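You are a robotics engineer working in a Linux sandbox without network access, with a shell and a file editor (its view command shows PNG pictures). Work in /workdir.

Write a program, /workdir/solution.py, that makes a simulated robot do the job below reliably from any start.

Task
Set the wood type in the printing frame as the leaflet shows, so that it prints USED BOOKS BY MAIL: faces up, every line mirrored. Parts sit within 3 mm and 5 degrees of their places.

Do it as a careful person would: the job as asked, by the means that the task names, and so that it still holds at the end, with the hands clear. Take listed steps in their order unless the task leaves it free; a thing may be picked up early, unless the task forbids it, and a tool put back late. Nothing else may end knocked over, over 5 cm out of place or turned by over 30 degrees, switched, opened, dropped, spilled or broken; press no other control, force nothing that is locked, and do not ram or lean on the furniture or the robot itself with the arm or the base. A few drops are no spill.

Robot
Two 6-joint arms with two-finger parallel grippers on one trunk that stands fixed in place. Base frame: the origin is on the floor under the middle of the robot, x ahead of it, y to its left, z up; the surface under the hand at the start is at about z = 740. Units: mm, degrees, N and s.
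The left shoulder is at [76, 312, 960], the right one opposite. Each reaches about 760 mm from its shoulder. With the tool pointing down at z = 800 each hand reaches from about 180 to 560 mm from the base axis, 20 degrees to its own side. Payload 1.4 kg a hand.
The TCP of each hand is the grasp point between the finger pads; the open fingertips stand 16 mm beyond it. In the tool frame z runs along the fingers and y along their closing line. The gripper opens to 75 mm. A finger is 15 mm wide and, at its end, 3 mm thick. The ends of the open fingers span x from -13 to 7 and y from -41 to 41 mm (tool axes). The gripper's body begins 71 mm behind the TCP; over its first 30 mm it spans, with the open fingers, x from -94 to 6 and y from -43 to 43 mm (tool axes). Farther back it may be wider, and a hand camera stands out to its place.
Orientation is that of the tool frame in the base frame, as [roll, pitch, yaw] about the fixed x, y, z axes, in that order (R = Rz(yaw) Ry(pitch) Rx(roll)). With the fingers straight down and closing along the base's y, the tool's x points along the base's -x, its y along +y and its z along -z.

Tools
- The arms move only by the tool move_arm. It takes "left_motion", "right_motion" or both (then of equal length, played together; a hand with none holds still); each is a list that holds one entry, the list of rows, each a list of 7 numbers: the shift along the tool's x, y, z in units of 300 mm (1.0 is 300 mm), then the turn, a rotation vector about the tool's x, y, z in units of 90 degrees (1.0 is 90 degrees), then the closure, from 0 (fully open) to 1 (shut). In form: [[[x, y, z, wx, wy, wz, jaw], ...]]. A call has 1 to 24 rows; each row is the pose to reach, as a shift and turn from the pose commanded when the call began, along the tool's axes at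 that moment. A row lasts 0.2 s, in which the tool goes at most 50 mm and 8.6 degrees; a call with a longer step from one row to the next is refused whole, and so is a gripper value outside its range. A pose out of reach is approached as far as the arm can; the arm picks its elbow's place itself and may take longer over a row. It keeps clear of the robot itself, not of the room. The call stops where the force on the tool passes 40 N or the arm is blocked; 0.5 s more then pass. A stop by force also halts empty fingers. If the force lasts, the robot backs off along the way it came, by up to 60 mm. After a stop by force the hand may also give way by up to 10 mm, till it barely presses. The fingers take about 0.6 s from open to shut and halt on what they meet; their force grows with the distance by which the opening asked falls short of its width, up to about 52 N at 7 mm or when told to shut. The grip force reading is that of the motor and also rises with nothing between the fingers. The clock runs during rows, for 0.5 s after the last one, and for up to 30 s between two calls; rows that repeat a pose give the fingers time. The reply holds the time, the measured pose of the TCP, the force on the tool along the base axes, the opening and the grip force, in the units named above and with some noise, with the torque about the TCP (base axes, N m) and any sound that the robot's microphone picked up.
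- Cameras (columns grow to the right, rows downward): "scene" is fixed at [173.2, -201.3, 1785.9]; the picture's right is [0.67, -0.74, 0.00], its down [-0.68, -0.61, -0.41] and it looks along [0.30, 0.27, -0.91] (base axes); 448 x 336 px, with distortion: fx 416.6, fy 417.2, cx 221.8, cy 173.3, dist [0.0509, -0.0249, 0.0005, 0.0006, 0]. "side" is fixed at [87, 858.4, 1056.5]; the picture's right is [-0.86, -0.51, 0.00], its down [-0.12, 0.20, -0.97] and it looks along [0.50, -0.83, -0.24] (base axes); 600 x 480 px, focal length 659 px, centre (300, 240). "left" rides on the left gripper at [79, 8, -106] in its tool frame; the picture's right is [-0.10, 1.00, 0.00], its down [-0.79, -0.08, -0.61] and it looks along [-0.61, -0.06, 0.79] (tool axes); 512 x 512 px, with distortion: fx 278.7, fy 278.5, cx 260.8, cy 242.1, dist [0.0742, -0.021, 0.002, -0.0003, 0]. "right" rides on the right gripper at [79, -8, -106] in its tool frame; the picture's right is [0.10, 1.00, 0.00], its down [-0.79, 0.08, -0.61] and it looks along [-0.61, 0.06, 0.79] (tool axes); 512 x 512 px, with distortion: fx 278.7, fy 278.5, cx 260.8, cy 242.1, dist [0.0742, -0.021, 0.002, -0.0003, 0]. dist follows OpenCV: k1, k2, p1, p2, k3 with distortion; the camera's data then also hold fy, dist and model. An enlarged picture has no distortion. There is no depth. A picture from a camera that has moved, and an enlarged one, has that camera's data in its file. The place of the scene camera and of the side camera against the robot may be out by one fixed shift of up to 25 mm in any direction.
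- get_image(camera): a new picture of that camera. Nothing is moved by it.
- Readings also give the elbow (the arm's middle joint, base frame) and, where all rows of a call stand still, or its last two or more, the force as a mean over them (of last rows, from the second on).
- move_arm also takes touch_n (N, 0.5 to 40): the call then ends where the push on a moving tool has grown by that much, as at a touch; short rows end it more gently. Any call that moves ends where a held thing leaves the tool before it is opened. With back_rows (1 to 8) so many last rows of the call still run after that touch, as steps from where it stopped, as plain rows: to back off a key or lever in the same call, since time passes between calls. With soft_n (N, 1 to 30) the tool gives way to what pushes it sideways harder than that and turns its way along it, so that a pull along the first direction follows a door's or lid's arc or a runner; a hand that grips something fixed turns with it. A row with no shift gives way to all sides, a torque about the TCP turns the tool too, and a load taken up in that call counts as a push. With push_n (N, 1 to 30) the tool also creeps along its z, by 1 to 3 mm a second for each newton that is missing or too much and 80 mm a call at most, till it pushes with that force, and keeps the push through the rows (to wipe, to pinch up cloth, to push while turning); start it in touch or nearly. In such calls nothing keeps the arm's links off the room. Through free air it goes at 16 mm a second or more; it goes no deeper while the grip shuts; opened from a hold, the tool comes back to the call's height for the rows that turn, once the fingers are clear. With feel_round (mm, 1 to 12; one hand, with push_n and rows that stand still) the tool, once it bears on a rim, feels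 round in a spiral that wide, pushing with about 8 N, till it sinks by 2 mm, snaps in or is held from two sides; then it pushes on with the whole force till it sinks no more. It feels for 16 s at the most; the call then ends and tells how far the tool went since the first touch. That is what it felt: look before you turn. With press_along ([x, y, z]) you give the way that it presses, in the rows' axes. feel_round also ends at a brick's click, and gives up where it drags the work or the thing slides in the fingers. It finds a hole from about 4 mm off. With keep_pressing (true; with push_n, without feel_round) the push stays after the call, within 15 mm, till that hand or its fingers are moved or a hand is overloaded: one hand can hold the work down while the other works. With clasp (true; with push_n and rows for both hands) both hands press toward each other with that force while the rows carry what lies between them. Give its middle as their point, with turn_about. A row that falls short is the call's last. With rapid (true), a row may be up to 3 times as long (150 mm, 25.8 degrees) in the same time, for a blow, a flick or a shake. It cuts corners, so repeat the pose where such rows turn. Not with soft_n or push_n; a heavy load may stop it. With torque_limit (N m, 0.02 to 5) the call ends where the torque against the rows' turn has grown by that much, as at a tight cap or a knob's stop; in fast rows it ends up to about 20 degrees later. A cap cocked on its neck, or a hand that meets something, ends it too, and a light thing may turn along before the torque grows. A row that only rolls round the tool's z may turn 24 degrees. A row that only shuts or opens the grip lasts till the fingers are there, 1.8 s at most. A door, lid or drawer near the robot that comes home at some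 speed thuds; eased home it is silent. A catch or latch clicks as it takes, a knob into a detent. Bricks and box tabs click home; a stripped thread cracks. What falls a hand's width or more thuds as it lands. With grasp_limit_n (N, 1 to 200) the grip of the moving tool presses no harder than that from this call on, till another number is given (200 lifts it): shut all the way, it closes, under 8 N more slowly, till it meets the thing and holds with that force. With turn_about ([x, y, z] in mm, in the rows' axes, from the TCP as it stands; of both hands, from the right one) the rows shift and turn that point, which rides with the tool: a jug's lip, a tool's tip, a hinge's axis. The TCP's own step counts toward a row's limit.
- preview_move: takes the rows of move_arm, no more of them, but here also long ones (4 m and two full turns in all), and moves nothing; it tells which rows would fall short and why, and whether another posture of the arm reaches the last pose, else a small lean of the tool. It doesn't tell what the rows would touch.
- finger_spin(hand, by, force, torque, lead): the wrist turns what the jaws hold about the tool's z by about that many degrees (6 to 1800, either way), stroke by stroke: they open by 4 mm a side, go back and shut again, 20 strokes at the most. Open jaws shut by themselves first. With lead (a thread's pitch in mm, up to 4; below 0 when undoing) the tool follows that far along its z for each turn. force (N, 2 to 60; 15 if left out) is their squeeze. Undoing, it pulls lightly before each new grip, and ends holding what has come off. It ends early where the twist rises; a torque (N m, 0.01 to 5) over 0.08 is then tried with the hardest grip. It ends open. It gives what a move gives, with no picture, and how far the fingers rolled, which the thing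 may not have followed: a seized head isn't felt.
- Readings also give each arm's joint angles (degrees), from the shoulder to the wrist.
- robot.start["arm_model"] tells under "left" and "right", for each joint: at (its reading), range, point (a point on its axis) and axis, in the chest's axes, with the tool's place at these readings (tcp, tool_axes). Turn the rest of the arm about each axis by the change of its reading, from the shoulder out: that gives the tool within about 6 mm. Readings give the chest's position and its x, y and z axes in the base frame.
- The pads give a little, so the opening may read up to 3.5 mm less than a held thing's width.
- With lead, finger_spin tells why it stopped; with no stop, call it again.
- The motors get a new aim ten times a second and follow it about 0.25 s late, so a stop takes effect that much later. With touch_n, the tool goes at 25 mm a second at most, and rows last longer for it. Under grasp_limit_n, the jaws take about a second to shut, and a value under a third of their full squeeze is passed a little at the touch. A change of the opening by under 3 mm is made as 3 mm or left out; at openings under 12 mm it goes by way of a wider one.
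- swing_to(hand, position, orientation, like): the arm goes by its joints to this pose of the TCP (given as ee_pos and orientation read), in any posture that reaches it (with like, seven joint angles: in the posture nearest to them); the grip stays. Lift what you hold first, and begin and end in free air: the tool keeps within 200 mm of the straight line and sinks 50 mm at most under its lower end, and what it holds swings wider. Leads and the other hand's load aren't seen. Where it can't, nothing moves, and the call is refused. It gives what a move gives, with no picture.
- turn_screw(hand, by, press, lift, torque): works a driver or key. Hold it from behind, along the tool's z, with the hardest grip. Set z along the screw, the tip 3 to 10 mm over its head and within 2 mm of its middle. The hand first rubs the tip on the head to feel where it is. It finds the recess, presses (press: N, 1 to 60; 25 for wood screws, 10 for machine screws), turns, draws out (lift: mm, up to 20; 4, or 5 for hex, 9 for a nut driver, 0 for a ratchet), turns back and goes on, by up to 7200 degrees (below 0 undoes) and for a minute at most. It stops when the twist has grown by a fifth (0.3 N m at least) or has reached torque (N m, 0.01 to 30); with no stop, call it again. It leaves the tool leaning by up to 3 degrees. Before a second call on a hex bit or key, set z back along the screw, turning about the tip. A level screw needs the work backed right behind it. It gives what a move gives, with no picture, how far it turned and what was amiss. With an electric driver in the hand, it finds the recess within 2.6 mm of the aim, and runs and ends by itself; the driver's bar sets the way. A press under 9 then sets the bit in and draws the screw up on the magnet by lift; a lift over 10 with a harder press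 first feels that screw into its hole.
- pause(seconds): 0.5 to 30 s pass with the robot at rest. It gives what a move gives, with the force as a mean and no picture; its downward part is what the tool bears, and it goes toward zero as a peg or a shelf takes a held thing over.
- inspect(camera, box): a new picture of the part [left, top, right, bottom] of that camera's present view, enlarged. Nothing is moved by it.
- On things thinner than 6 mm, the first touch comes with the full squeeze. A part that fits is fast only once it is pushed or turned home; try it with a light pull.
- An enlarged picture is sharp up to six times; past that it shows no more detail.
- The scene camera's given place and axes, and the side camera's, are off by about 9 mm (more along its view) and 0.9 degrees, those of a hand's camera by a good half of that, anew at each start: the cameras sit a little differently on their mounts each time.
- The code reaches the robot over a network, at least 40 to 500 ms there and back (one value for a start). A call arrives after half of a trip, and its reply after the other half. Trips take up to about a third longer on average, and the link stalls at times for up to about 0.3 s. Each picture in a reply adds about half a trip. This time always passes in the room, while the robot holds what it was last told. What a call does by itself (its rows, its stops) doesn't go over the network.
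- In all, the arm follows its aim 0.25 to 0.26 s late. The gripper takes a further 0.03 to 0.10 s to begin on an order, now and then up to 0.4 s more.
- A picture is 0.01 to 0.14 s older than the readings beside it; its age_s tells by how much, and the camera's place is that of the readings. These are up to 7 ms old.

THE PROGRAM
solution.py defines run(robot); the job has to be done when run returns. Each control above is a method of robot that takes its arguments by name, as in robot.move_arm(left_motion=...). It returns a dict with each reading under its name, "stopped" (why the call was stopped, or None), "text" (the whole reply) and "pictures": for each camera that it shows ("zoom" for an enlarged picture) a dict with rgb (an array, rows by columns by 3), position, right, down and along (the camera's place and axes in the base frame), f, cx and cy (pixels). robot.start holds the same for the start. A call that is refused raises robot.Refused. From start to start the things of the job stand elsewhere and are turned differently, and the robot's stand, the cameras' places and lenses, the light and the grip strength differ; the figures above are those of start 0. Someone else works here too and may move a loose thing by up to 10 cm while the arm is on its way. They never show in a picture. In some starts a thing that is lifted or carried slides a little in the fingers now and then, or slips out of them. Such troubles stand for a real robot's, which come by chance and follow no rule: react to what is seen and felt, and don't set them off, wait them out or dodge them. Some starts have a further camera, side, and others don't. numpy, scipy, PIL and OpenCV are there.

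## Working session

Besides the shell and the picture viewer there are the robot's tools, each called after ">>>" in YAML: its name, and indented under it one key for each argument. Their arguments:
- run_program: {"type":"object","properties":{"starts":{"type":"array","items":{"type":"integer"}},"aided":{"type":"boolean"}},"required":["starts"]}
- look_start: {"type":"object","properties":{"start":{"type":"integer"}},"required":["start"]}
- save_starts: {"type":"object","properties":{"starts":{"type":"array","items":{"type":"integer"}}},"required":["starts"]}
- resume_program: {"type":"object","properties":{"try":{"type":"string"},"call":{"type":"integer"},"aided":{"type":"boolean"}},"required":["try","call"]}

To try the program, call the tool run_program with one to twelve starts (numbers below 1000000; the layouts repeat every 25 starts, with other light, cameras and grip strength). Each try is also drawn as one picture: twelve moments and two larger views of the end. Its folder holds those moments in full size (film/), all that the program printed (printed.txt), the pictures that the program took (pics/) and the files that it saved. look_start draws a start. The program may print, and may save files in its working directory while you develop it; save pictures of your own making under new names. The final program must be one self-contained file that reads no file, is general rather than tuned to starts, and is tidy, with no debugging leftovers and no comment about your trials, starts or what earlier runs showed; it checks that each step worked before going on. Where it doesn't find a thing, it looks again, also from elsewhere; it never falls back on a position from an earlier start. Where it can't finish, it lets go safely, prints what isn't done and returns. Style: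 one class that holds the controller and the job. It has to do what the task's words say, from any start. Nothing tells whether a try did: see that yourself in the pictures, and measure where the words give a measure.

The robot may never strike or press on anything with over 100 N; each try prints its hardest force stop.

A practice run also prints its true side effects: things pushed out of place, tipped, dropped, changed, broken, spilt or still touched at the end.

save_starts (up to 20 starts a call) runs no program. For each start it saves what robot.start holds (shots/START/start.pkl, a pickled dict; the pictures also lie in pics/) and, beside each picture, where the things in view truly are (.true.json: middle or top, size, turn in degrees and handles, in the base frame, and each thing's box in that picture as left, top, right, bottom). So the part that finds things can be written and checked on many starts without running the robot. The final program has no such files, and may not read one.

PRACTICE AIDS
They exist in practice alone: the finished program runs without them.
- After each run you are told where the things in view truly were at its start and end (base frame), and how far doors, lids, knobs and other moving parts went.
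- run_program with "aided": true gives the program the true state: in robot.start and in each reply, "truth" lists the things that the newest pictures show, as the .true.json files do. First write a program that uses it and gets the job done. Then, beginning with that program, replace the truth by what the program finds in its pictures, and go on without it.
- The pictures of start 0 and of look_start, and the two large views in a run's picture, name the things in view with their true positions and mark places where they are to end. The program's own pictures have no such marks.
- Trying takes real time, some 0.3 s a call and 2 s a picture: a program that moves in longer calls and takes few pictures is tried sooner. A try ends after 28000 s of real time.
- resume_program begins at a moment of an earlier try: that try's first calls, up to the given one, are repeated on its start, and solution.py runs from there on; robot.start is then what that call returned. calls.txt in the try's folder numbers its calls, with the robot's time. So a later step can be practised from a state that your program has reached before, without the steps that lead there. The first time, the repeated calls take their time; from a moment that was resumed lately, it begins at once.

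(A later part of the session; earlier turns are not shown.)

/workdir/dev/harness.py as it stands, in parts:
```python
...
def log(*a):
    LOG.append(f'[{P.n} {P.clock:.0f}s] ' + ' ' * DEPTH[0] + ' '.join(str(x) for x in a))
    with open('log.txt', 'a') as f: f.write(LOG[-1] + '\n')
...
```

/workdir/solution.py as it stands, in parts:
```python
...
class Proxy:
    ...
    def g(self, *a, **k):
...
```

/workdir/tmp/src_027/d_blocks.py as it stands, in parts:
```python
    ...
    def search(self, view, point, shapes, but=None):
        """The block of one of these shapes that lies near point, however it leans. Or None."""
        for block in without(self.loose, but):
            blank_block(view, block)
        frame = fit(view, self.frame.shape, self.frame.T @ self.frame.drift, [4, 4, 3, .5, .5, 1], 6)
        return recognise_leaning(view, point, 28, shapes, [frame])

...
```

```bash
cd /workdir && sed -n 1595,1665p runs/031_start78/log.txt | cut -c1-230
```

```text
[844 1802s]  seat slot(S,9,59) ok [ 1.   0.2  0.  -0.1 -0.  -0.1] [0.96] face 0.85
[844 1802s]  seat slot(U,35,59) ok [ 0.7 -0.  -0.   0.1  0.   0. ] [1.0] face 0.85
[844 1802s]  seat slot(star,65,59) ok [ 1.2 -0.2 -0.   0.2 -0.1 -0.1] [0.99] face 0.86
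[844 1802s]  seat slot(large S,-68,0) ok [ 1.   0.2  0.  -0.   0.1 -0.2] [1.0] face 0.88
[844 1802s]  seat slot(large K,-38,0) ok [ 1.  -0.  -0.   0.   0.   0.2] [0.99] face 0.9
[844 1802s]  seat slot(large O,-4,0) ok [ 1.   0.2  0.  -0.  -0.  -0.2] [0.99] face 0.87
[844 1802s]  seat slot(large O,32,0) ok [ 0.8  0.2  0.  -0.  -0.  -0.1] [1.0] face 0.88
[844 1802s]  seat slot(large B,65,0) ok [ 1.5 -0.  -0.  -0.  -0.1  1.1] [0.99] face 0.8
[844 1802s]  seat slot(L,-72,-59) ok [ 1.  -0.   0.   0.1  0.1  0.2] [1.0] face 0.87
[844 1802s]  seat slot(I,-54,-59) ok [ 1.1 -0.2 -0.   0.1  0.   0.3] [1.0] face 0.68
[844 1802s]  seat slot(A,-34,-59) ok [ 1.   0.1  0.   0.  -0.   0.2] [0.98] face 0.85
[844 1802s]  seat slot(M,-2,-59) ok [ 1.  -0.2 -0.   0.1 -0.   0.3] [0.95] face 0.76
[844 1802s]  seat slot(blank,22,-59) ok [ 3.6  0.1  0.  -0.1  0.  -0. ] [0.88, 0.88] face 0.99
[844 1802s]  look_into slot(blank,22,-59)
[846 1812s]   drive left 21 <[431.6  24.2 868.7] ty-92.5 t0.0> miss [ 1.6 -1.6 -2.4] [-0.2  0.   0.1] lead [-1.   1.5  0.7 -0.1 -0.  -0.6] F [-1.0, 0.9, -0.9] w 45.4
[847 1812s]    look left [440.1  57.7 759.1] 90 f 468
[847 1812s]   row [-1.  -0.3  1.4  0.5 -0.2 -0.3] 0.85 1
[847 1812s]   seat slot(blank,22,-59) ok [ 1. -0.  0. -0. -0. -0.] [1.0] face 0.99
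[847 1812s]  seat slot(Y,43,-59) ok [ 0.8  0.1  0.  -0.  -0.   0. ] [1.0] face 0.85
[847 1812s]  seat slot(B,68,-59) ok [ 1.3 -0.3 -0.   0.2 -0.   0.4] [0.97] face 0.78
[847 1812s] draw_frame [142.5   3.    0. ]
[847 1812s]  frame_grip [142.5   3.    0. ]
[847 1812s]   -> [left,{cost=68.80 key=[frame,32,0,0] x=32.50 y=0.00 T=<[391.2  91.  776.3] ty63.6 t0.0> route=[142.5   3.    0. ] width=48 opening=57.00}]
[848 1815s]  grip left (57.0,) 57.6 0.0
[850 1824s]  drive left 34 <[391.2  91.  816.3] ty63.6 t0.0> miss [0.  2.5 0.5] [ 0.1  0.  -0.4] lead [-1.1 -1.   0.2 -0.2 -0.  -0.1] F [-0.1, -0.3, 0.2] w 57.6
[851 1824s]   look left [392.1  92.8 759.1] 130 f 324
[851 1824s]  row [-0.1  1.3  0.2  0.1  0.1 -0.1] 0.97 1
[852 1826s]  drive left 1 <[390.   91.4 796.5] ty63.6 t0.0> miss [ 0.5 -2.   1.9] [ 0.1  0.  -0. ] lead [-1.5  0.9 -1.7 -0.3 -0.  -0.1] F [-0.9, 0.1, 0.3] w 57.6
[853 1828s]  drive left 1 <[390.   91.4 796.5] ty63.6 t0.0> miss [-0.7  0.9 -1.5] [ 0.1 -0.1  0.2] lead [-0.8  0.1 -0.2 -0.4  0.  -0.3] F [-0.4, -0.7, -0.2] w 57.6
[854 1830s]  drive left 1 <[390.   91.4 796.5] ty63.6 t0.0> miss [ 0.5 -0.  -0.1] [-0.1 -0.1  0.2] lead [-1.3  0.1 -0.2 -0.3  0.1 -0.5] F [-0.8, 0.5, -0.2] w 57.6
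[855 1831s]  drive left 2 <[390.   91.4 776.5] ty63.6 t0.0> miss [-0.8  1.   1.1] [-0.1 -0.1  0.2] lead [-1.3  0.1 -0.2 -0.3  0.1 -0.5] F [0.3, -0.2, 0.1] w 57.6
[856 1833s]  grip left (0,) 46.9 53.1
[857 1834s]  drive left 1 <[403.3  92.1 778.4] ty63.6 t0.0> miss [-10.    1.8   0.4] [-0.1  2.4 -0.1] lead [-1.3  0.1 -0.2 -0.3  0.1 -0.5] F [-2.5, -1.3, 0.0] w 46.9
[858 1836s]  drive left 1 <[407.3  94.  778.4] ty63.6 t0.0> miss [-12.7   0.5   0.9] [-0.1  2.9 -0.2] lead [ 8.5 -1.7 -0.5 -0.2 -2.2 -0.3] F [-5.9, -0.9, 0.3] w 46.9
[859 1837s]  drive left 1 <[408.6  94.5 778.4] ty63.6 t0.0> miss [-12.7   0.3   1.1] [-0.5  3.4 -0.2] lead [21.2 -2.3 -1.3 -0.1 -5.1 -0.1] F [-5.9, -3.1, 2.0] w 46.9
[860 1839s]  drive left 1 <[409.9  94.8 778.4] ty63.6 t0.0> miss [-13.4  -0.1   0.4] [-0.4  3.  -0.3] lead [33.8 -2.7 -2.3  0.4 -8.5  0.1] F [-11.0, -1.9, 6.3] w 46.9
[861 1840s]  drive left 1 <[410.5  94.8 783.2] ty63.6 t0.0> miss [-12.9   0.1  -4.2] [-0.   3.1 -0.6] lead [ 47.2  -2.6  -2.6   0.7 -11.5   0.4] F [-14.3, -1.5, 4.5] w 46.9
[862 1842s]  drive left 1 <[411.6  94.9 782.2] ty63.6 t0.0> miss [-12.1   0.5  -3.2] [ 0.   3.  -0.7] lead [ 59.9  -2.7   1.8   0.7 -14.6   0.9] F [-16.0, -1.0, 3.3] w 46.9
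[863 1843s]  drive left 1 <[413.6  95.3 781.3] ty63.6 t0.0> miss [-11.5   0.5  -2.2] [ 0.1  2.3 -1. ] lead [ 71.9  -3.2   5.1   0.6 -17.6   1.5] F [-17.2, -2.2, 4.9] w 46.9
[864 1845s]  drive left 1 <[416.1  95.7 782.5] ty63.6 t0.0> miss [-4.2  2.  -4.2] [-0.4  0.7 -2. ] lead [ 83.4  -3.6   7.4   0.4 -19.9   2.6] F [-18.3, -2.4, 3.4] w 46.9
[865 1846s]  drive left 1 <[425.8  97.3 780.7] ty63.6 t0.0> miss [-3.8  0.7 -1.9] [ 0.7  0.7 -2.1] lead [ 87.6  -5.6  11.7   0.4 -20.6   4.6] F [-18.3, -1.1, 4.3] w 46.9
[866 1848s]  drive left 1 <[436.   97.6 781.8] ty63.6 t0.0> miss [-3.9  1.3 -3. ] [ 0.6  0.6 -1.6] lead [ 91.4  -6.3  13.6  -0.7 -21.3   6.6] F [-17.8, -2.3, 3.4] w 46.9
[867 1849s]  drive left 1 <[446.1  98.3 781.2] ty63.6 t0.0> miss [-2.6  1.7 -2.2] [ 0.6  0.1 -0.8] lead [ 95.2  -7.5  16.6  -1.5 -21.9   8.1] F [-19.8, -0.6, 5.4] w 46.9
[868 1850s]  drive left 1 <[457.5  99.1 782.8] ty63.6 t0.0> miss [ 5.1  1.3 -2.5] [ 0.8 -1.4  0.2] lead [ 97.8  -9.1  18.9  -2.2 -22.    8.8] F [-17.6, 0.7, 1.7] w 47.1
[869 1852s]  drive left 1 <[476.6  99.3 778.4] ty63.6 t0.0> miss [4.4 1.9 2.2] [ 0.4 -1.2  0.7] lead [ 92.7 -10.4  21.4  -3.  -20.6   8.5] F [-16.7, 1.0, 4.3] w 47.1
[870 1853s]  drive left 1 <[494.9  99.4 778.4] ty63.6 t0.0> miss [-3.9  1.2  2.9] [0.3 1.  0.2] lead [ 88.2 -12.3  19.2  -3.4 -19.5   7.7] F [-18.7, 1.0, 1.6] w 47.1
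[871 1855s]      STOP stopped in row 3 (left hand): the arm was blocked; the commanded pose is now the measured one
[871 1855s]   !! drive RuntimeError('the left arm stopped: stopped in row 3 (left hand): the arm was blocked; the commanded pose is now the measured one')
[872 1856s]  drive left 1 <[488.8  99.2 775.4] ty62.0 t4.0> miss [-0.1 -0.1  3.5] [-0.4 -0.  -0.1] lead [-1.3  0.1 -0.2 -0.3  0.1 -0.5] F [0.1, -0.7, 7.1] w 47.1
[873 1858s]  grip left (57.0,) 57.0 0.1
[873 1858s]  !! draw_frame RuntimeError('the left arm stopped: stopped in row 3 (left hand): the arm was blocked; the commanded pose is now the measured one')
[873 1858s] CK take_stock
[873 1858s] take_stock
[873 1858s]  free_hands
[874 1859s]   grip left (63.0,) 62.9 0.1
[875 1861s]   drive left 1 <[489.7 100.2 804.5] ty62.4 t3.6> miss [ 4.2 -0.3 -3.4] [-0.2 -1.1  0.4] lead [-5.6  0.4  3.2 -0.1  1.3 -0.9] F [1.2, -0.1, 0.3] w 63.1
[875 1861s]  find_frame
[877 1868s]   drive left 25 <[260.  400.  910.1] ty0.0 t0.0> miss [-8.2 -4.5 -2.4] [0.4 0.1 0.6] lead [ 2.6  4.9  5.5 -0.5  1.2 -1.5] F [1.1, -0.1, -0.8] w 63.1
[878 1868s]   look scene [430.    0.  740.1] 300 f 603
[878 1868s]   spot_frame view [430.    0.  740.1] 240 range(0, 360, 6)
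[878 1868s]    -> {T=<[469.3  69.1 740.8] y60.5 t0.8> score=0.90}
[879 1868s]   look scene [469.3  69.1 740.8] 150 f 1216
[879 1868s]   spot_frame view [469.3  69.1 740.8] 15 [60.49]
[879 1868s]    -> {T=<[469.   68.9 740.7] y60.5 t0.6> score=0.87}
[879 1868s]  CK survey
[879 1868s]  survey
[880 1868s]   look scene [430.    0.  740.1] 420 f 430
[880 1868s]   scan scene [430.    0.  740.1] 600 0.78 False
[880 1868s]    -> []
[880 1868s]   scan scene [430.    0.  740.1] 600 0.60 True
[880 1868s]    -> []
```

```bash
cd /workdir && sed -n 700,760p runs/031_start85/log.txt | cut -c1-210
```

```text
[370 649s]  CK insert
[370 649s]  insert right slot(large K,-38,0)
[372 655s]   drive right 20 <[390.2   7.4 812.5] ty67.6 t9.0> miss [0.2 0.4 3.8] [0.3 0.1 0.3] lead [-0.1  0.3 -1.6 -0.1 -0.2 -0.4] F [-0.2, 0.0, 0.2] w 47.4
[373 656s]   drive right 1 <[390.2   7.4 812.5] ty67.6 t9.0> miss [ 0.1  0.4 -0.6] [-0.   0.  -0.1] lead [-0.2 -0.1 -0.9 -0.1 -0.3 -0.3] F [-0.2, -0.6, -0.2] w 47.4
[373 656s]   align right slot(large K,-38,0) <[-31.3   2.4  47.8] y0.0 t9.0> [2.50,4,4,3,..]
[374 656s]      look right [394.6  14.3 759. ] 90 f 512
[374 656s]     row [-2.9  0.4  2.6 -0.8 -0.   0.4] 0.79 7
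[374 656s]     hold [ -4.1  -0.9 -25.2  -0.3  -0.1   0.1] score 0.96 8
[374 656s]    held [ 6.8  0.7 37.2  9.4 -0.7 -0.4]
[374 656s]    -> <[381.9 -17.9 742.6] y-112.0 t0.8>
[375 659s]   drive right 1 <[391.9   7.4 793.3] ty68.0 t8.6> miss [-0.1 -0.9  0.4] [-0.1 -0.3 -0.3] lead [-0.1  0.8 -1.3  0.   0.1 -0. ] F [0.8, 0.6, -0.4] w 47.4
[376 660s]   drive right 1 <[391.9   7.4 793.3] ty68.0 t8.6> miss [-0.1 -0.4 -0.4] [-0.1 -0.3 -0.3] lead [ 0.1  1.2 -0.9  0.1  0.4  0.2] F [-1.8, -0.5, 0.3] w 47.4
[376 660s]   align right slot(large K,-38,0) <[-31.3   2.4  25.8] y0.0 t9.0> [1.50,1.20,1.20,1.50,..]
[377 660s]      look right [394.6  14.3 759. ] 90 f 474
[377 660s]     row [-2.2  1.4  2.2 -0.6 -0.   0.2] 0.82 7
[377 660s]     hold [ -3.9  -0.8 -25.2  -0.5  -0.2   0.2] score 0.94 8
[377 660s]    held [ 6.   1.6 18.7  9.   0.  -0. ]
[377 660s]    -> <[382.5 -18.9 742.3] y-112.1 t0.6>
[378 665s]   drive right 10 <[390.6   7.2 777.5] ty67.7 t0.2> miss [3.4 0.5 0.8] [-0.3 -0.3  0.4] lead [ 0.1  1.2 -0.9  0.1  0.4  0.2] F [0.7, -0.3, 2.1] w 47.4
[379 665s]     look right [394.6  14.3 759. ] 90 f 441
[379 665s]    row [-2.9  1.2  2.3 -0.8 -0.2  0.2] 0.81 7
[379 665s]    hold [ -4.3  -1.  -25.5  -0.8  -0.1   0.3] score 0.99 8
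[379 665s]   held [ 5.  -0.1  3.6  0.3  0.   0.4]
[380 668s]   drive right 3 <[397.8  16.5 777.8] ty67.6 t0.1> miss [-1.2 -2.   0.9] [-0.5  0.8  0.5] lead [ 0.1  1.2 -0.9  0.1  0.4  0.2] F [-1.2, -1.6, 0.1] w 47.4
[380 668s]   release right 4.50
[381 669s]    grip right (np.float64(57.0),) 57.4 0.0
[382 671s]    drive right 1 <[397.6  15.5 802.5] ty67.8 t0.9> miss [ 0.3  0.6 -1.8] [-0.1  0.3  0.1] lead [-0.1  0.6  0.8  0.2  0.   0.1] F [3.0, 1.7, -0.5] w 57.4
[383 671s]    look right [394.6  14.3 759. ] 90 f 467
[383 671s]    !! see_row RuntimeError('the frame is no longer where it stood')
[383 671s]   !! insert RuntimeError('the frame is no longer where it stood')
[383 671s]  !! advance RuntimeError('the frame is no longer where it stood')
[383 671s] CK take_stock
[383 671s] take_stock
[383 671s]  free_hands
[384 673s]   grip right (63.4,) 63.4 0.0
[385 674s]   drive right 1 <[397.6  16.5 804.9] ty67.9 t1.4> miss [ 0.  -0.5 -1. ] [ 0. -0. -0.] lead [-0.8  0.4  1.9  0.2  0.   0.1] F [1.4, 0.5, 0.1] w 63.4
[385 674s]  find_frame
[387 680s]   drive right 21 <[ 260. -400.  910.] ty0.0 t0.0> miss [-0.   0.1  0.6] [ 0.  -0.1  0.1] lead [-0.7  0.3  1.3  0.2  0.2  0.1] F [1.0, -0.2, -0.6] w 63.4
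[388 680s]   look scene [430.   0. 740.] 300 f 591
[388 680s]   spot_frame view [430.   0. 740.] 240 range(0, 360, 6)
[388 680s]    -> {T=<[380.3 -20.4 743. ] y-112.4 t1.5> score=0.87}
[389 680s]   look scene [380.3 -20.4 743. ] 150 f 1159
[389 680s]   spot_frame view [380.3 -20.4 743. ] 15 [-112.45]
[389 680s]    -> {T=<[380.2 -20.1 742.2] y-112.5 t1.7> score=0.87}
[389 680s]  look_into slot(large K,-38,0)
[391 689s]   drive left 23 <[381.5 -17.5 868.2] ty-100.5 t0.0> miss [-0.8  0.5 -0.1] [-0.3  0.2  0.1] lead [ 0.   0.2  0.6  0.   0.  -0.2] F [-0.2, 0.2, 0.2] w 57.4
[392 689s]    look left [394.6  14.3 759. ] 90 f 493
[392 689s]   row [-0.1  0.   1.3 -0.4 -0.1 -0.1] 0.67 7
[392 689s]   seat slot(large K,-38,0) ok [ 1.1  0.1  0.  -0.   0.   0.2] [0.79, 0.79] face 0.88
[392 689s]  CK survey
[392 689s]  survey
[394 697s]   drive left 23 <[260. 400. 910.] ty0.0 t0.0> miss [ 0.  -0.3 -0.4] [-0.   0.3 -0.6] lead [-0.1  0.6  1.1 -0.  -0.3  0.3] F [0.6, 0.5, 0.0] w 57.4
[395 697s]   look scene [430.   0. 740.] 420 f 421
[396 697s]    look scene [474.8 270.1 754.9] 60 f 2375
[396 697s]   still B True 0.97 [-0.2 -0.2  1.1]
[397 697s]    look scene [554.8 198.4 756.7] 60 f 2375
[397 697s]   still large O True 0.99 [-0.4 -0.2  1.3]
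[398 697s]    look scene [ 479.6 -237.2  754.8] 60 f 2379
[398 697s]   still Y True 0.98 [-0.1  0.3  1.1]
[399 697s]    look scene [ 559.2 -236.2  755.8] 60 f 2382
[399 697s]   still large O True 0.94 [-0.5  0.2  1.9]
```

```bash
cd /workdir && cat src/b_vision.py
```

```text
# ---------------------------------------------------------------- models of the things

def line_points(a, b, step, margin):
    length = norm(b - a)
    count = int(round((length - 2 * margin) / step))
    if count < 1:
        count, margin = 1, 0
    along = margin + (np.arange(count) + .5) / count * (length - 2 * margin)
    return np.hstack([a + np.outer(along / length, b - a), np.tile((b - a) / length, (count, 1))])


def make_shape(boxes, step, bevel, glyph=(), ink=INK):
    """Boxes (low corner, high corner, material) and a raised letter, with points along their edges."""
    low, high = (np.array([box[k] for box in boxes], float) for k in (0, 1))
    points = []
    for (lo, hi), axis, corner in product(zip(low, high), range(3), range(4)):
        a = np.where([(corner >> ((k - axis - 1) % 3)) & 1 for k in range(3)], hi - bevel, lo + bevel)
        b = a.copy()
        a[axis], b[axis] = lo[axis], hi[axis]
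        points.append(line_points(a, b, min(step, (hi[axis] - lo[axis]) / 5), 1.2))
    face = None
    if glyph:
        face = np.zeros((501, 501), np.uint8)
        cv2.fillPoly(face, [np.round((g * 10 + 250) * 16).astype(np.int32) for g in glyph], ink, shift=4)
        for outline, z in product(glyph, (BODY_H, TYPE_H)):
            points += [line_points(np.r_[a, z], np.r_[b, z], step, .3)
                       for a, b in zip(outline, np.roll(outline, -1, 0))]
    points = np.vstack(points)
    return NS(low=low, high=high, stuff=np.array([box[2] for box in boxes]), glyph=glyph, face=face, foot=0,
              corners=np.array(list(product(*zip(low.min(0), high.max(0))))),
              points=points[:, :3], tangents=points[:, 3:])


def frame_shape():
    x, y, inner = HALF_ROW + WALL, 91, 77
    boxes = [((-x, -y, 4), (x, y, FLOOR), STEEL),
             ((-x, -y, FLOOR), (-HALF_ROW, y, RIM), STEEL), ((HALF_ROW, -y, FLOOR), (x, y, RIM), STEEL)]
    for near, far, stuff in ((-y, -inner, STEEL), (-40.3, -24.3, BROWN), (24.3, 40.3, BROWN), (inner, y, RED)):
        boxes.append(((-HALF_ROW, near, FLOOR), (HALF_ROW, far, RIM), stuff))
    return make_shape(boxes, 4, .15)


def forme_shape(frame, slots):
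    """The frame and the blocks that are set in it as one shape."""
    forme = NS(**vars(frame))
    forme.face, forme.foot = np.zeros((2001, 2001), np.uint8), FLOOR
    for slot in slots:
        if slot.seat is not None:
            place = slot.seat[:3, 3]
            for name, moved in (("low", place), ("high", place), ("points", place), ("tangents", 0), ("stuff", 0)):
                setattr(forme, name, np.concatenate([getattr(forme, name), getattr(slot.shape, name) + moved]))
            if slot.shape.glyph:
                column, row = np.round(place[:2] * 10 + 750).astype(int)
                forme.face[row:row + 501, column:column + 501] |= slot.shape.face
    return forme


def block_shape(letter, width, depth):
    size = np.array([width - 4, depth - 5]) / 200
    glyph = [np.array([point.split(",") for point in outline.split()], float) * size
             for outline in GLYPHS.get(letter, "").split("/") if outline]
    box = ((-width / 2, -depth / 2, 0), (width / 2, depth / 2, BODY_H), WOOD)
    shape = make_shape([box], 2, .2, glyph, RED if letter == "*" else INK)
    shape.letter, shape.width, shape.depth = letter, width, depth
    shape.name = {"*": "star", " ": "blank"}.get(letter, ("large " if depth > 40 else "") + letter)
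    return shape


def middle(block):
    return apply(block.T, [0, 0, BODY_H / 2])


def rise_of(shape, miss):
    """How far a block's foot stands above the floor at most, when it is off its place by miss."""
    return np.inf if miss is None else apply(nudge(np.eye(4), miss), shape.corners[::2])[:, 2].max()


def without(items, item):
    """The list without the first occurrence of that very item."""
    k = next((k for k, other in enumerate(items) if other is item), len(items))
    return items[:k] + items[k + 1:]


def distinct(items):
    return list({id(item): item for item in items}.values())


def most_unlike(features, count):
    """The numbers of count rows that differ as much as can be, the first row among them."""
    chosen = [0]
    while len(chosen) < count:
        chosen.append(int(norm(features[:, None] - features[chosen], axis=2).min(1).argmax()))
    return chosen


def finger_points(opening, sign, grow=0.0):
    """The corners of one finger in the tool's axes."""
    section = [(6, 0, 16), (-7, 0, 16), (6, 4, 16), (-7, 4, 16), (6, 0, -60), (6, 28, -60), (-80, 0, -60), (-80, 28, -60)]
    return np.array([(x + grow * np.sign(x), sign * (opening / 2 + y + (grow if y else -grow)), z + grow)
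                     for x, y, z in section])


def cast(bodies, eye, directions):
    """Distance, material and face of the first surface that each ray meets."""
    count = len(directions)
    best, stuff, face = np.full(count, np.inf), np.full(count, GROUND), np.zeros(count, int)
    for k, body in enumerate(bodies):
        shape, R = body.shape, body.T[:3, :3]
        start, way = (eye - body.T[:3, 3]) @ R, directions @ R
        way = np.where(np.abs(way) < 1e-9, 1e-9, way)
        a, b = (shape.low - start) / way[:, None], (shape.high - start) / way[:, None]
        near = np.minimum(a, b)
        t = near.max(2)
        t[(t > np.maximum(a, b).min(2)) | (t < 0)] = np.inf
        rows, box = np.arange(count), t.argmin(1)
        hit = t[rows, box] < best
        best[hit], stuff[hit] = t[rows, box][hit], shape.stuff[box][hit]
        face[hit] = (near[rows, box].argmax(1) + 3 * box + 30 * k + 1)[hit]
        if shape.face is not None:
            half = len(shape.face) // 2
            t = (shape.foot + np.linspace(TYPE_H, BODY_H, 9) - start[2]) / way[:, 2:]
            cell = np.clip(np.round((start[:2] + t[..., None] * way[:, None, :2]) * 10 + half), 0, 2 * half).astype(int)
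            ink = shape.face[cell[..., 1], cell[..., 0]]
            t = np.where((ink > 0) & (t > 0), t, np.inf).min(1)
            hit = t <= np.minimum(best + 1e-6, 1e9)
            best[hit], stuff[hit], face[hit] = t[hit], ink.max(1)[hit], -1
    return best, stuff, face


# ---------------------------------------------------------------- pictures

def camera_pose(picture):
    axes = np.transpose([picture["right"], picture["down"], picture["along"]])
    return pose(Rotation.from_matrix(axes).as_matrix(), picture["position"])


def make_view(picture, T, gain):
    rgb = (np.asarray(picture["rgb"]) * gain).astype(np.float32)
    return NS(rgb=rgb, T=T, f=float(picture["f"]), c=np.array([picture["cx"], picture["cy"]]) - .5,
              free=np.ones(rgb.shape[:2], np.float32))


def project(view, points):
    C = apply(inv(view.T), points)
    return C[..., :2] / np.maximum(C[..., 2:], 1e-3) * view.f + view.c


def rays(view, uv):
    way = np.concatenate([(uv - view.c) / view.f, np.ones(uv.shape[:-1] + (1,))], -1) @ view.T[:3, :3].T
    return way / norm(way, axis=-1, keepdims=True)


def sample(image, uv):
    uv = uv.astype(np.float32)
    return cv2.remap(image, uv[..., 0], uv[..., 1], cv2.INTER_LINEAR, borderMode=cv2.BORDER_CONSTANT)


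def blank_out(view, points):
    hull = cv2.convexHull(np.clip(project(view, points), -1e4, 1e4).astype(np.int32))
    cv2.fillConvexPoly(view.free, hull, 0)


def blank_block(view, block):
    corners = block.shape.corners
    blank_out(view, apply(block.T, corners + np.sign(corners - [0, 0, 1]) * [2, 2, 3]))


def chroma(rgb):
    return np.log((rgb[..., ::2] + 4) / (rgb[..., 1:2] + 4))


def white_balance(rgb):
    """Gains that give the picture's bright parts the colour of the pale table."""
    pixels = np.asarray(rgb, np.float32).reshape(-1, 3)
    pixels = pixels[pixels.max(1) < 250]
    cast_off = np.median(chroma(pixels[pixels[:, 1] >= np.percentile(pixels[:, 1], 70)]), 0) - PALE
    return np.exp(-np.insert(np.clip(cast_off, -.25, .25), 1, 0))


def woodness(rgb):
    """1 on bare wood, 0 on ink, steel, trays and table."""
    red, blue = np.moveaxis(chroma(rgb), -1, 0)
    return np.clip(np.minimum.reduce([(-blue - .12) / .25, (red + .15) / .17, (.75 - red) / .2]), 0, 1)


def grid(centre, half, res):
    x, y = np.meshgrid(*[np.arange(-int(half / res), int(half / res) + 1) * res] * 2)
    return np.stack([x, y, 0 * x], -1) + centre


def rectify(view, centre, half, res):
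    """The picture as a level map about centre, and where that map is valid."""
    uv = project(view, grid(centre, half, res))
    pixels = view.f * res / norm(centre - view.T[:3, 3])
    image = cv2.GaussianBlur(view.rgb, (0, 0), pixels / 2.5) if pixels > 1.3 else view.rgb
    return sample(image, uv), sample(view.free, uv) > .99


# ---------------------------------------------------------------- fitting a model's edges

def visible_edges(view, body, others, held):
    """The model's edge points that show cleanly, with the materials on their two sides."""
    points, eye = body.shape.points, view.T[:3, 3]
    uv = project(view, apply(body.T, points))
    distance = norm(apply(body.T, points) - eye, axis=1)
    tangent = project(view, apply(body.T, points + .1 * body.shape.tangents)) - uv
    size = norm(tangent, axis=1)
    normal = tangent[:, ::-1] * [1, -1] / np.maximum(size, 1e-9)[:, None]
    keep = (uv > 4).all(1) & (uv < np.array(view.free.shape[::-1]) - 5).all(1) & (size > .025 * view.f / distance)
    if not held:
        keep &= sample(view.free, uv[None])[0] > .99
    i = np.flatnonzero(keep)
    near = .45 * view.f / distance[i]
    far = np.maximum(2.2, near * 1.5)
    probes = uv[i] + np.stack([-far, -near, 0 * near, near, far])[..., None] * normal[i]
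    depth, stuff, face = (a.reshape(5, -1) for a in cast([body, *others], eye, rays(view, probes).reshape(-1, 3)))
    clean = (depth[2] > distance[i] - 1.3) & (stuff[0] == stuff[1]) & (stuff[3] == stuff[4]) & (face[1] != face[3])
    clean &= (stuff[1] != stuff[3]) | ((face[0] == face[1]) & (face[3] == face[4]))
    before, after = stuff[1][clean], stuff[3][clean]
    return NS(points=points[i[clean]], normal=normal[i[clean]],
              change=CHROMA[after] - CHROMA[before], wood_side=1 * (after == WOOD) - (before == WOOD))


def find_edges(view, uv, edges, reach):
    """For each point, the way along its normal to the picture's best matching edge, and a weight."""
    step = max(.5, reach / 12)
    count = int(np.ceil(reach / step)) + 4
    ticks = np.arange(-count, count + 1) * step
    normal = edges.normal[:, None]
    line = uv[:, None] + ticks[:, None] * normal
    profile = np.mean([sample(view.rgb, line + k * step * normal[..., ::-1] * [1, -1]) for k in (-3, -1.5, 0, 1.5, 3)], 0)
    profile = cv2.blur(profile, (3, 1))
    slope = norm(profile[:, 5:-3] - profile[:, 3:-5], axis=2) / 2
    power = (edges.change ** 2).sum(1)
    plain = (power < .12) & (edges.wood_side == 0)
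    seen = chroma(profile[:, 8:]) - chroma(profile[:, :-8])
    match = (seen * edges.change[:, None]).sum(2) / np.maximum(power, 1e-3)[:, None] * 1.6
    wood, light, side = woodness(profile), np.log(profile[..., 1] + 4), edges.wood_side[:, None]
    brighter = (light[:, 8:] - light[:, :-8]) * side / .6
    match = np.maximum.reduce([np.clip(match, 0, 1) ** 2, np.clip((wood[:, 8:] - wood[:, :-8]) * side * 1.3, 0, 1) ** 2,
                               np.clip(brighter, 0, 1) ** 2 * np.where(side > 0, wood[:, 8:], wood[:, :-8])])
    match[plain] = 1
    ticks = ticks[4:-4]
    score = np.sqrt(slope / (profile[:, 4:-4].mean(2) + 25)) * match * np.exp(-.5 * (ticks / reach) ** 2)
    score[:, 1:-1] *= (slope[:, 1:-1] >= slope[:, 2:]) & (slope[:, 1:-1] >= slope[:, :-2])
    rows, peak = np.arange(len(uv)), score[:, 1:-1].argmax(1) + 1
    before, top, after = (slope[rows, peak + k] for k in (-1, 0, 1))
    way = ticks[peak] + step * np.clip(.5 * (before - after) / np.minimum(before - 2 * top + after, -1e-6), -1, 1)
    weight = np.clip(score[rows, peak] / .25, 0, 1) ** 2 * np.where(plain, .25 if reach < 4 else .02, 1)
    return way, weight, plain


def fit(view, shape, T, sigma, reach, others=(), held=False):
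    """Move a model from T till its edges lie on the picture's.

    sigma tells how far T may be off (mm, degrees), reach how far (mm) edges are sought. The score is the
    share of the coloured edges that were found where the model has them.
    """
    prior = np.diag(1 / np.square(sigma, dtype=float))
    body = NS(shape=shape, T=T.copy(), score=0., info=prior)
    scale = view.f / norm(T[:3, 3] - view.T[:3, 3])
    reach = max(2., reach * scale)
    for window in [*np.geomspace(reach, 2, 2 + int(2 * np.log2(reach / 2))), 2]:
        edges = visible_edges(view, body, others, held)
        if len(edges.points) < 10:
            return body
        normal = edges.normal
        uv = project(view, apply(body.T, edges.points))
        way, weight, plain = find_edges(view, uv, edges, window)
        goal = (uv * normal).sum(1) + way
        for spread in window / np.arange(1, 5):
            C = apply(inv(view.T) @ body.T, edges.points)
            miss = goal - (project(view, apply(body.T, edges.points)) * normal).sum(1)
            pull = np.c_[normal, -(normal * C[:, :2]).sum(1) / C[:, 2]] * (view.f / C[:, 2:])
            pull = pull @ view.T[:3, :3].T @ body.T[:3, :3]
            J = np.c_[pull, np.radians(np.cross(edges.points, pull))]
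            w = weight / (1 + (miss / spread) ** 2) ** 2 / (2 * spread) ** 2
            body.info = J.T @ (J * w[:, None]) + prior
            body.T = nudge(body.T, np.linalg.solve(body.info, J.T @ (w * miss) - prior @ offset(T, body.T)))
    found = (np.abs(miss) < max(1, .35 * scale)) * np.minimum(1, 2 * weight)
    body.score = found[~plain].sum() / max(8, (~plain).sum())
    return body


def best_fit(view, shape, guesses, sigma, others=(), held=False):
    """Fit from one (pose, reach) guess after another till one fits well. Later ones have to be clearly better."""
    best = None
    for T, reach in guesses:
        found = fit(view, shape, T, sigma, reach, others, held)
        if best is None or found.score > best.score + .05:
            best = found
        if best.score > .85:
            break
    return best


def fit_views(views, shape, T):
    """Fit a block to several pictures at once. Its score falls where they place it differently."""
    for reach in (5, 3, 2):
        fits = [fit(view, shape, T, [2 * reach] * 6, reach, view.bodies) for view in views]
        weights = [inv(4 * inv(found.info) + 2 * np.eye(6)) * (found.score + .1) for found in fits]
        T = nudge(T, np.linalg.solve(sum(weights), sum(w @ offset(T, found.T) for w, found in zip(weights, fits))))
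    doubts = [offset(T, found.T) @ w @ offset(T, found.T) for w, found in zip(weights, fits)]
    return NS(shape=shape, T=T, score=np.mean([found.score / (1 + doubt / 40) for found, doubt in zip(fits, doubts)]))


def face_match(view, block, others):
    """How well the wood and the ink on a block's face show where they should, from 0 to 1."""
    low, high = block.shape.low[0] + .8, block.shape.high[0] - .8
    x, y = np.meshgrid(np.linspace(low[0], high[0], 24), np.linspace(low[1], high[1], 24))
    points = apply(block.T, np.c_[x.ravel(), y.ravel(), np.full(x.size, BODY_H)])
    uv = project(view, points)
    depth, stuff, _ = cast([block, *others], view.T[:3, 3], rays(view, uv))
    shown = (sample(view.free, uv[None])[0] > .99) & (depth > norm(points - view.T[:3, 3], axis=1) - 6)
    wood = woodness(sample(view.rgb, uv[None])[0])
    shares = [share[shown & part] for share, part in ((wood, stuff == WOOD), (1 - wood, stuff != WOOD))]
    return min([share.mean() for share in shares if len(share) > 40], default=0)


# ---------------------------------------------------------------- finding things

ANY_WAY = [about("z", yaw) @ about("x", tilt) @ about("z", spin) for tilt in range(0, 181, 18) for yaw in range(0, 360, 12)
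           for spin in np.linspace(0, 360, max(1, 4 * round(5 * np.sin(np.radians(tilt)))), endpoint=False)]


def match_frame(view, centre, half, yaws):
    """The likeliest poses of the frame about centre, by its red rail and brown reglets."""
    res = 2.5
    image, valid = rectify(view, centre + [0, 0, RIM - 2], half + 140, res)
    redness = np.where(valid, np.clip(chroma(image)[..., 0], -.15, .7) * (1 - woodness(image)), 0).astype(np.float32)
    found = []
    for yaw in yaws:
        u, v, _ = np.moveaxis(grid(0, 141, res) @ about("z", yaw), -1, 0)
        inside = (np.abs(u) < HALF_ROW + WALL) & (np.abs(v) < 97)
        template = (np.abs(u) < HALF_ROW) * (.7 * (np.abs(v - 84) < 7) + .33 * (np.abs(np.abs(v) - 32.3) < 8))
        template = (template - template[inside].mean()) * inside
        scores = cv2.matchTemplate(redness, template.astype(np.float32), cv2.TM_CCORR)
        for row, column in np.argwhere(scores >= cv2.dilate(scores, np.ones((17, 17)))):
            place = centre + np.r_[(np.array([column, row]) - len(scores) // 2) * res, 0]
            found.append((scores[row, column], pose(about("z", yaw), place)))
    unlike = []
    for _, T in sorted(found, key=lambda item: -item[0])[:60]:
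        if all(norm(offset(T, other) * [.5, 1, 1, 2, 2, 2]) > 25 for other in unlike):
            unlike.append(T)
    return unlike


def silhouettes(view, level, res, size, blocks):
    """Each block's outline and its bare wood, on level maps that reach size cells about level."""
    eye, side = view.T[:3, 3], 2 * size + 1

    def on_map(T, points):
        way = apply(T, points) - eye
        spot = (eye + way * ((level[2] - eye[2]) / way[:, 2:]) - level)[:, :2] / res + size
        return np.round((spot * 2 + .5) * 16).astype(np.int32)

    outlines, woods = [], []
    for block in blocks:
        canvas = np.zeros((2 * side, 2 * side), np.uint8)
        cv2.fillConvexPoly(canvas, cv2.convexHull(on_map(block.T, block.shape.corners)), 255, shift=4)
        outlines.append(cv2.resize(canvas, (side, side), interpolation=cv2.INTER_AREA))
        if block.shape.glyph and block.T[:3, 2] @ (eye - block.T[:3, 3]) > BODY_H * 2:
            for z in (BODY_H + 1, TYPE_H):
                letter = [on_map(block.T, np.c_[g, np.full(len(g), z)]) for g in block.shape.glyph]
                cv2.fillPoly(canvas, letter, 0, shift=4)
        woods.append(cv2.resize(canvas, (side, side), interpolation=cv2.INTER_AREA))
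    return outlines, woods


def as_rows(images):
    return np.array(images, np.float32).reshape(len(images), -1)


def windows(image, size):
    """Each square of an image that reaches size cells about its middle, as a row."""
    side = 2 * size + 1
    return np.lib.stride_tricks.sliding_window_view(image.astype(np.float32), (side, side)).reshape(-1, side * side)


def ranked(blocks, scores, res):
    """The blocks, each shifted to its best window, the best first."""
    side = round(scores.shape[1] ** .5)
    for k in np.argsort(-scores.max(1)):
        row, column = np.array(divmod(scores[k].argmax(), side)) - side // 2
        yield NS(shape=blocks[k].shape, score=scores[k].max(), T=shift(column * res, row * res, 0) @ blocks[k].T)


def match_blocks(view, centre, half, options):
    """Rank (shape, orientation) options for a block that rests near centre by the pattern of its wood."""
    res, size, level = 1.25, 34, centre + [0, 0, BODY_H]
    image, valid = rectify(view, level, half + (size + .5) * res, res)
    patches = windows(np.where(valid, woodness(image), .15), size)
    blocks = [NS(shape=shape, T=pose(R, centre - R @ [0, 0, BODY_H / 2])) for shape, R in options]
    for block in blocks:
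        block.T[2, 3] += centre[2] - apply(block.T, block.shape.corners)[:, 2].min()
    outlines, woods = silhouettes(view, level, res, size, blocks)
    masks = as_rows([cv2.dilate(outline, np.ones((7, 7))) > 127 for outline in outlines])
    templates = as_rows([cv2.blur(wood, (3, 3)) for wood in woods])
    areas = masks.sum(1, keepdims=True)
    templates = (templates - (templates * masks).sum(1, keepdims=True) / areas) * masks
    spread = masks @ (patches ** 2).T - (masks @ patches.T) ** 2 / areas
    scores = templates @ patches.T / norm(templates, axis=1, keepdims=True) / np.sqrt(np.maximum(spread, .02 * areas))
    return list(ranked(blocks, scores, res))


def recognise(view, centre, half, options, others):
    """The block that best explains the picture near centre, or None."""
    tried = []
    guesses = match_blocks(view, centre, half, options)
    for guess in guesses:
        if len(tried) == 4 or guess.score < max(.4, guesses[0].score - .12):
            break
        if any(b.shape is guess.shape and norm(offset(b.T, guess.T)[3:]) < 25 for b in tried):
            continue
        block = fit(view, guess.shape, guess.T, [8, 8, 5, 2, 2, 10], 3, others)
        block.rank = block.score + guess.score
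        tried.append(block)
    best = max(tried, key=lambda b: b.rank, default=None)
    return best if best and best.score > .6 else None


def wood_maps(view, centre, half, res, bodies):
    """Level maps about centre: wood (1) or none (-1) in the picture, and where the bodies would show wood."""
    image, valid = rectify(view, centre, half, res)
    way = grid(centre, half, res).reshape(-1, 3) - view.T[:3, 3]
    stuff = cast(bodies, view.T[:3, 3], way / norm(way, axis=1, keepdims=True))[1]
    return (2 * woodness(image) - 1) * valid, (stuff == WOOD).reshape(valid.shape).astype(np.float32)


def leaning_guesses(views, centre, half, shape):
    """Poses of a block that lies any way up near centre, ranked by how much of the unknown wood they explain."""
    res, size, rises = 2.5, 16, range(-16, 25, 8)
    blocks = [NS(shape=shape, T=pose(R, centre - R @ [0, 0, BODY_H / 2])) for R in ANY_WAY]
    scores = 0
    for view in views:
        maps = [wood_maps(view, centre + [0, 0, rise], half + (size + .5) * res, res, view.bodies) for rise in rises]
        drawn = np.hstack([as_rows(images) for images in silhouettes(view, centre, res, size, blocks)])
        scores += np.vstack([drawn @ np.hstack([windows(-seen * expected, size), windows(seen, size)]).T
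                             for seen, expected in maps])
    return ranked([NS(shape=shape, T=shift(0, 0, rise) @ block.T) for rise in rises for block in blocks], scores, res)


def recognise_leaning(views, centre, half, shapes):
    """The block, lying any way up near centre, that best explains what the views' known bodies do not. Or None."""
    maps = [wood_maps(view, centre, half + 40, 1, view.bodies) for view in views]
    found = []
    for shape in shapes:
        tried = []
        for guess in islice(leaning_guesses(views, centre, half, shape), 400):
            if len(tried) < 10 and all(norm(offset(other, guess.T)[3:]) > 25 for other in tried):
                tried.append(guess.T)
                block = fit_views(views, shape, guess.T)
                gains = np.array([(wood_maps(view, centre, half + 40, 1, [*view.bodies, block])[1] - expected) * seen
                                  for view, (seen, expected) in zip(views, maps)]) / len(views)
                block.gain = gains.sum()
                if block.score > .4 and block.gain > max(120, .4 * np.abs(gains).sum()):
                    found.append(block)
    most = max((block.gain for block in found), default=0)
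    return max(found, key=lambda block: block.score + block.gain / most, default=None)


def odd_points(view, frame):
    """The three places on the frame where the picture differs most from the model."""
    level = frame.T[:3, 3] + [0, 0, RIM + 8]
    seen, expected = wood_maps(view, level, 140, 1.5, [frame])
    odd = cv2.erode(np.clip(seen * (1 - 2 * expected), 0, 1).astype(np.float32), np.ones((2, 2)))
    odd = cv2.GaussianBlur(odd, (0, 0), 8)
    peaks = odd >= cv2.dilate(odd, np.ones((35, 35)))
    return list(grid(level, 140, 1.5)[peaks][np.argsort(-odd[peaks])[:3]])


def in_full_view(view, block):
    """Whether a block shows whole, and from high enough up for its letter to be read."""
    way = view.T[:3, 3] - middle(block)
    shown = sample(view.free, project(view, apply(block.T, block.shape.points))[None])
    return way[2] > .6 * norm(way) and shown.mean() > .85


def wood_patches(view, centre, half):
    """The middles of the patches of wood in a picture that are about the size of a block."""
    res = 1.5
    image, valid = rectify(view, centre + [0, 0, BODY_H - 4], half, res)
    mask = cv2.morphologyEx(((woodness(image) > .6) & valid).astype(np.uint8), cv2.MORPH_CLOSE, np.ones((5, 5)))
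    _, _, stats, _ = cv2.connectedComponentsWithStats(mask)
    middles = []
    for x, y, w, h, area in stats[1:]:
        if area * res ** 2 > 80 and 12 < max(w, h) * res < 150:
            columns, rows = (int(np.ceil(extent * res / 75)) for extent in (w, h))
            for i, j in product(range(columns), range(rows)):
                cell = np.array([x + w * (i + .5) / columns, y + h * (j + .5) / rows]) - len(mask) / 2
                middles.append(centre + np.r_[cell * res, 0])
    return middles


def fingertips(view, guesses):
    """The pixels of the two dark fingertips against a bright ground, or None."""
    grey = cv2.GaussianBlur(view.rgb.mean(2), (0, 0), .8)
    scale = view.f / 150
    tips = []
    for u, v in guesses:
        left, right = (int(np.clip(u + k * 11 * scale, 0, grey.shape[1])) for k in (-1, 1))
        top, bottom = (int(np.clip(v + k * scale, 0, grey.shape[0])) for k in (-14, 18))
        patch = grey[top:bottom, left:right]
        dark, bright = np.percentile(patch[-3:], 5), np.median(patch[:10])
        _, labels = cv2.connectedComponents((patch < (dark + bright) / 2).astype(np.uint8))
        finger = labels == labels[-1, patch[-1].argmin()]
        row = np.flatnonzero(finger.any(1))[0]
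        if bright < 1.7 * dark or row < 3 or row > len(patch) - 8:
            return None
        tips.append([left + np.argwhere(finger[row:row + int(.6 * scale) + 1])[:, 1].mean(), top + row - .5])
    return np.array(tips)
```

```bash
cd /workdir && python3 - <<'EOF'
import re,glob
import numpy as np
for pat in ('030_*','031_*'):
    for run in sorted(glob.glob('runs/'+pat)):
        L=open(run+'/log.txt').read().split('\n'); z=[]
        for i,l in enumerate(L):
            if re.search(r'\] +insert ',l):
                p=next(x for x in L[i::-1] if ' pick {' in x)
                want=float(re.search(r'hold=<\[(.*?)\]',p)[1].split()[2])
                h=next((x for x in L[i:i+14] if ' hold [' in x),None)
                if h: z.append(-float(re.search(r'hold \[(.*?)\]',h)[1].split()[2])-want)
        z=np.array(z); print(run[-2:],len(z),'mean %.1f sd %.1f min %.1f max %.1f'%(z.mean(),z.std(),z.min(),z.max()))
EOF
```

```text
50 19 mean -0.3 sd 1.4 min -2.6 max 1.6
51 18 mean -0.0 sd 0.8 min -1.1 max 1.5
52 18 mean 0.2 sd 2.3 min -2.1 max 8.0
53 19 mean 0.4 sd 1.2 min -1.1 max 4.1
54 18 mean -0.1 sd 1.0 min -2.1 max 2.0
55 18 mean -0.2 sd 1.2 min -2.4 max 2.0
56 18 mean -0.2 sd 1.0 min -2.5 max 1.5
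57 18 mean 0.1 sd 0.7 min -1.4 max 1.2
58 18 mean 0.1 sd 2.1 min -2.3 max 6.7
59 20 mean -0.2 sd 1.4 min -2.5 max 4.2
60 18 mean 0.3 sd 1.4 min -1.9 max 4.0
61 18 mean -0.1 sd 1.0 min -2.3 max 2.1
75 19 mean -0.2 sd 1.1 min -3.7 max 1.6
76 19 mean 0.0 sd 1.4 min -2.6 max 2.8
77 18 mean -0.1 sd 1.4 min -1.8 max 4.5
78 19 mean 0.3 sd 2.6 min -2.0 max 11.0
79 18 mean -0.2 sd 1.1 min -1.6 max 3.2
80 19 mean -0.6 sd 0.7 min -1.8 max 0.6
81 18 mean 0.1 sd 1.7 min -2.3 max 5.1
82 18 mean 0.2 sd 0.7 min -1.1 max 1.4
83 18 mean 0.6 sd 2.1 min -2.4 max 5.5
84 19 mean -0.4 sd 1.0 min -2.9 max 1.2
85 18 mean 0.4 sd 0.9 min -0.9 max 2.2
86 18 mean 0.1 sd 1.7 min -2.3 max 5.0
```

```bash
cd /workdir && cat dev/build.sh && dev/build.sh && awk 'length>120' solution.py | wc -l && awk '{print length}' solution.py | sort -n | tail -5 | xargs && python3 - <<'EOF'
import ast,re,collections
src=open('solution.py').read(); t=ast.parse(src)
words=collections.Counter(re.findall(r'[A-Za-z_]\w*',src))
defs=[n.name for n in ast.walk(t) if isinstance(n,(ast.FunctionDef,ast.ClassDef))]
tops=[x.id for n in t.body if isinstance(n,ast.Assign) for tt in n.targets for x in ast.walk(tt) if isinstance(x,ast.Name)]
imps=[(a.asname or a.name) for n in t.body if isinstance(n,(ast.Import,ast.ImportFrom)) for a in n.names]
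print('unused:',[d for d in defs+tops+imps if words[d]<2])
for f in ast.walk(t):
    if isinstance(f,ast.FunctionDef):
        st={n.id for n in ast.walk(f) if isinstance(n,ast.Name) and isinstance(n.ctx,ast.Store)}|{a.arg for a in f.args.args}
        ld={n.id for n in ast.walk(f) if isinstance(n,ast.Name) and isinstance(n.ctx,ast.Load)}
        u=st-ld-{'_','self'}
        if u: print(f.name,u)
        sh=st&set(defs+tops)-{g.name for g in ast.walk(f) if isinstance(g,ast.FunctionDef)}
        top={n.name for n in t.body if isinstance(n,ast.FunctionDef)}
        if sh&top: print('shadow',f.name,sh&top)
attrs=collections.Counter((n.attr,type(n.ctx).__name__) for n in ast.walk(t) if isinstance(n,ast.Attribute))
kw={k.arg for n in ast.walk(t) if isinstance(n,ast.Call) and getattr(n.func,'id','')=='NS' for k in n.keywords}
print('attrs never read:',[a for a in kw|{a for a,c in attrs if c=='Store'} if not attrs[(a,'Load')]])
EOF
awk 'length>120 {print FILENAME": "FNR": "length}' src/*.py | xargs | cut -c1-2500
```

```text
#!/bin/bash
# build.sh [final | dev "python body" [run call]]
cd /workdir
cat src/a_geom.py src/b_vision.py src/c_job.py src/d_blocks.py > solution.py
if [ "$1" = dev ]; then
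  cat dev/harness.py >> solution.py
  if [ -n "$3" ]; then echo "RESUME=('/workdir/runs/$3',$4)" >> solution.py; else echo "RESUME=None" >> solution.py; fi
  echo "def dev_main(job):" >> solution.py
  echo "${2:-job.work()}" | sed 's/^/    /' >> solution.py
fi
python3 -c "import ast;ast.parse(open('solution.py').read())"
22
129 129 134 135 136
unused: ['run', '__init__']
shadow find_frame {'middle'}
attrs never read: [None]
src/b_vision.py: 99: 122 src/b_vision.py: 232: 122 src/b_vision.py: 323: 123 src/c_job.py: 24: 122 src/c_job.py: 141: 128 src/c_job.py: 167: 127 src/c_job.py: 201: 121 src/d_blocks.py: 8: 126 src/d_blocks.py: 29: 122 src/d_blocks.py: 73: 122 src/d_blocks.py: 101: 124 src/d_blocks.py: 106: 126 src/d_blocks.py: 184: 135 src/d_blocks.py: 196: 129 src/d_blocks.py: 207: 121 src/d_blocks.py: 240: 136 src/d_blocks.py: 353: 127 src/d_blocks.py: 405: 134 src/d_blocks.py: 450: 129 src/d_blocks.py: 483: 124 src/d_blocks.py: 513: 127 src/d_blocks.py: 525: 128
```

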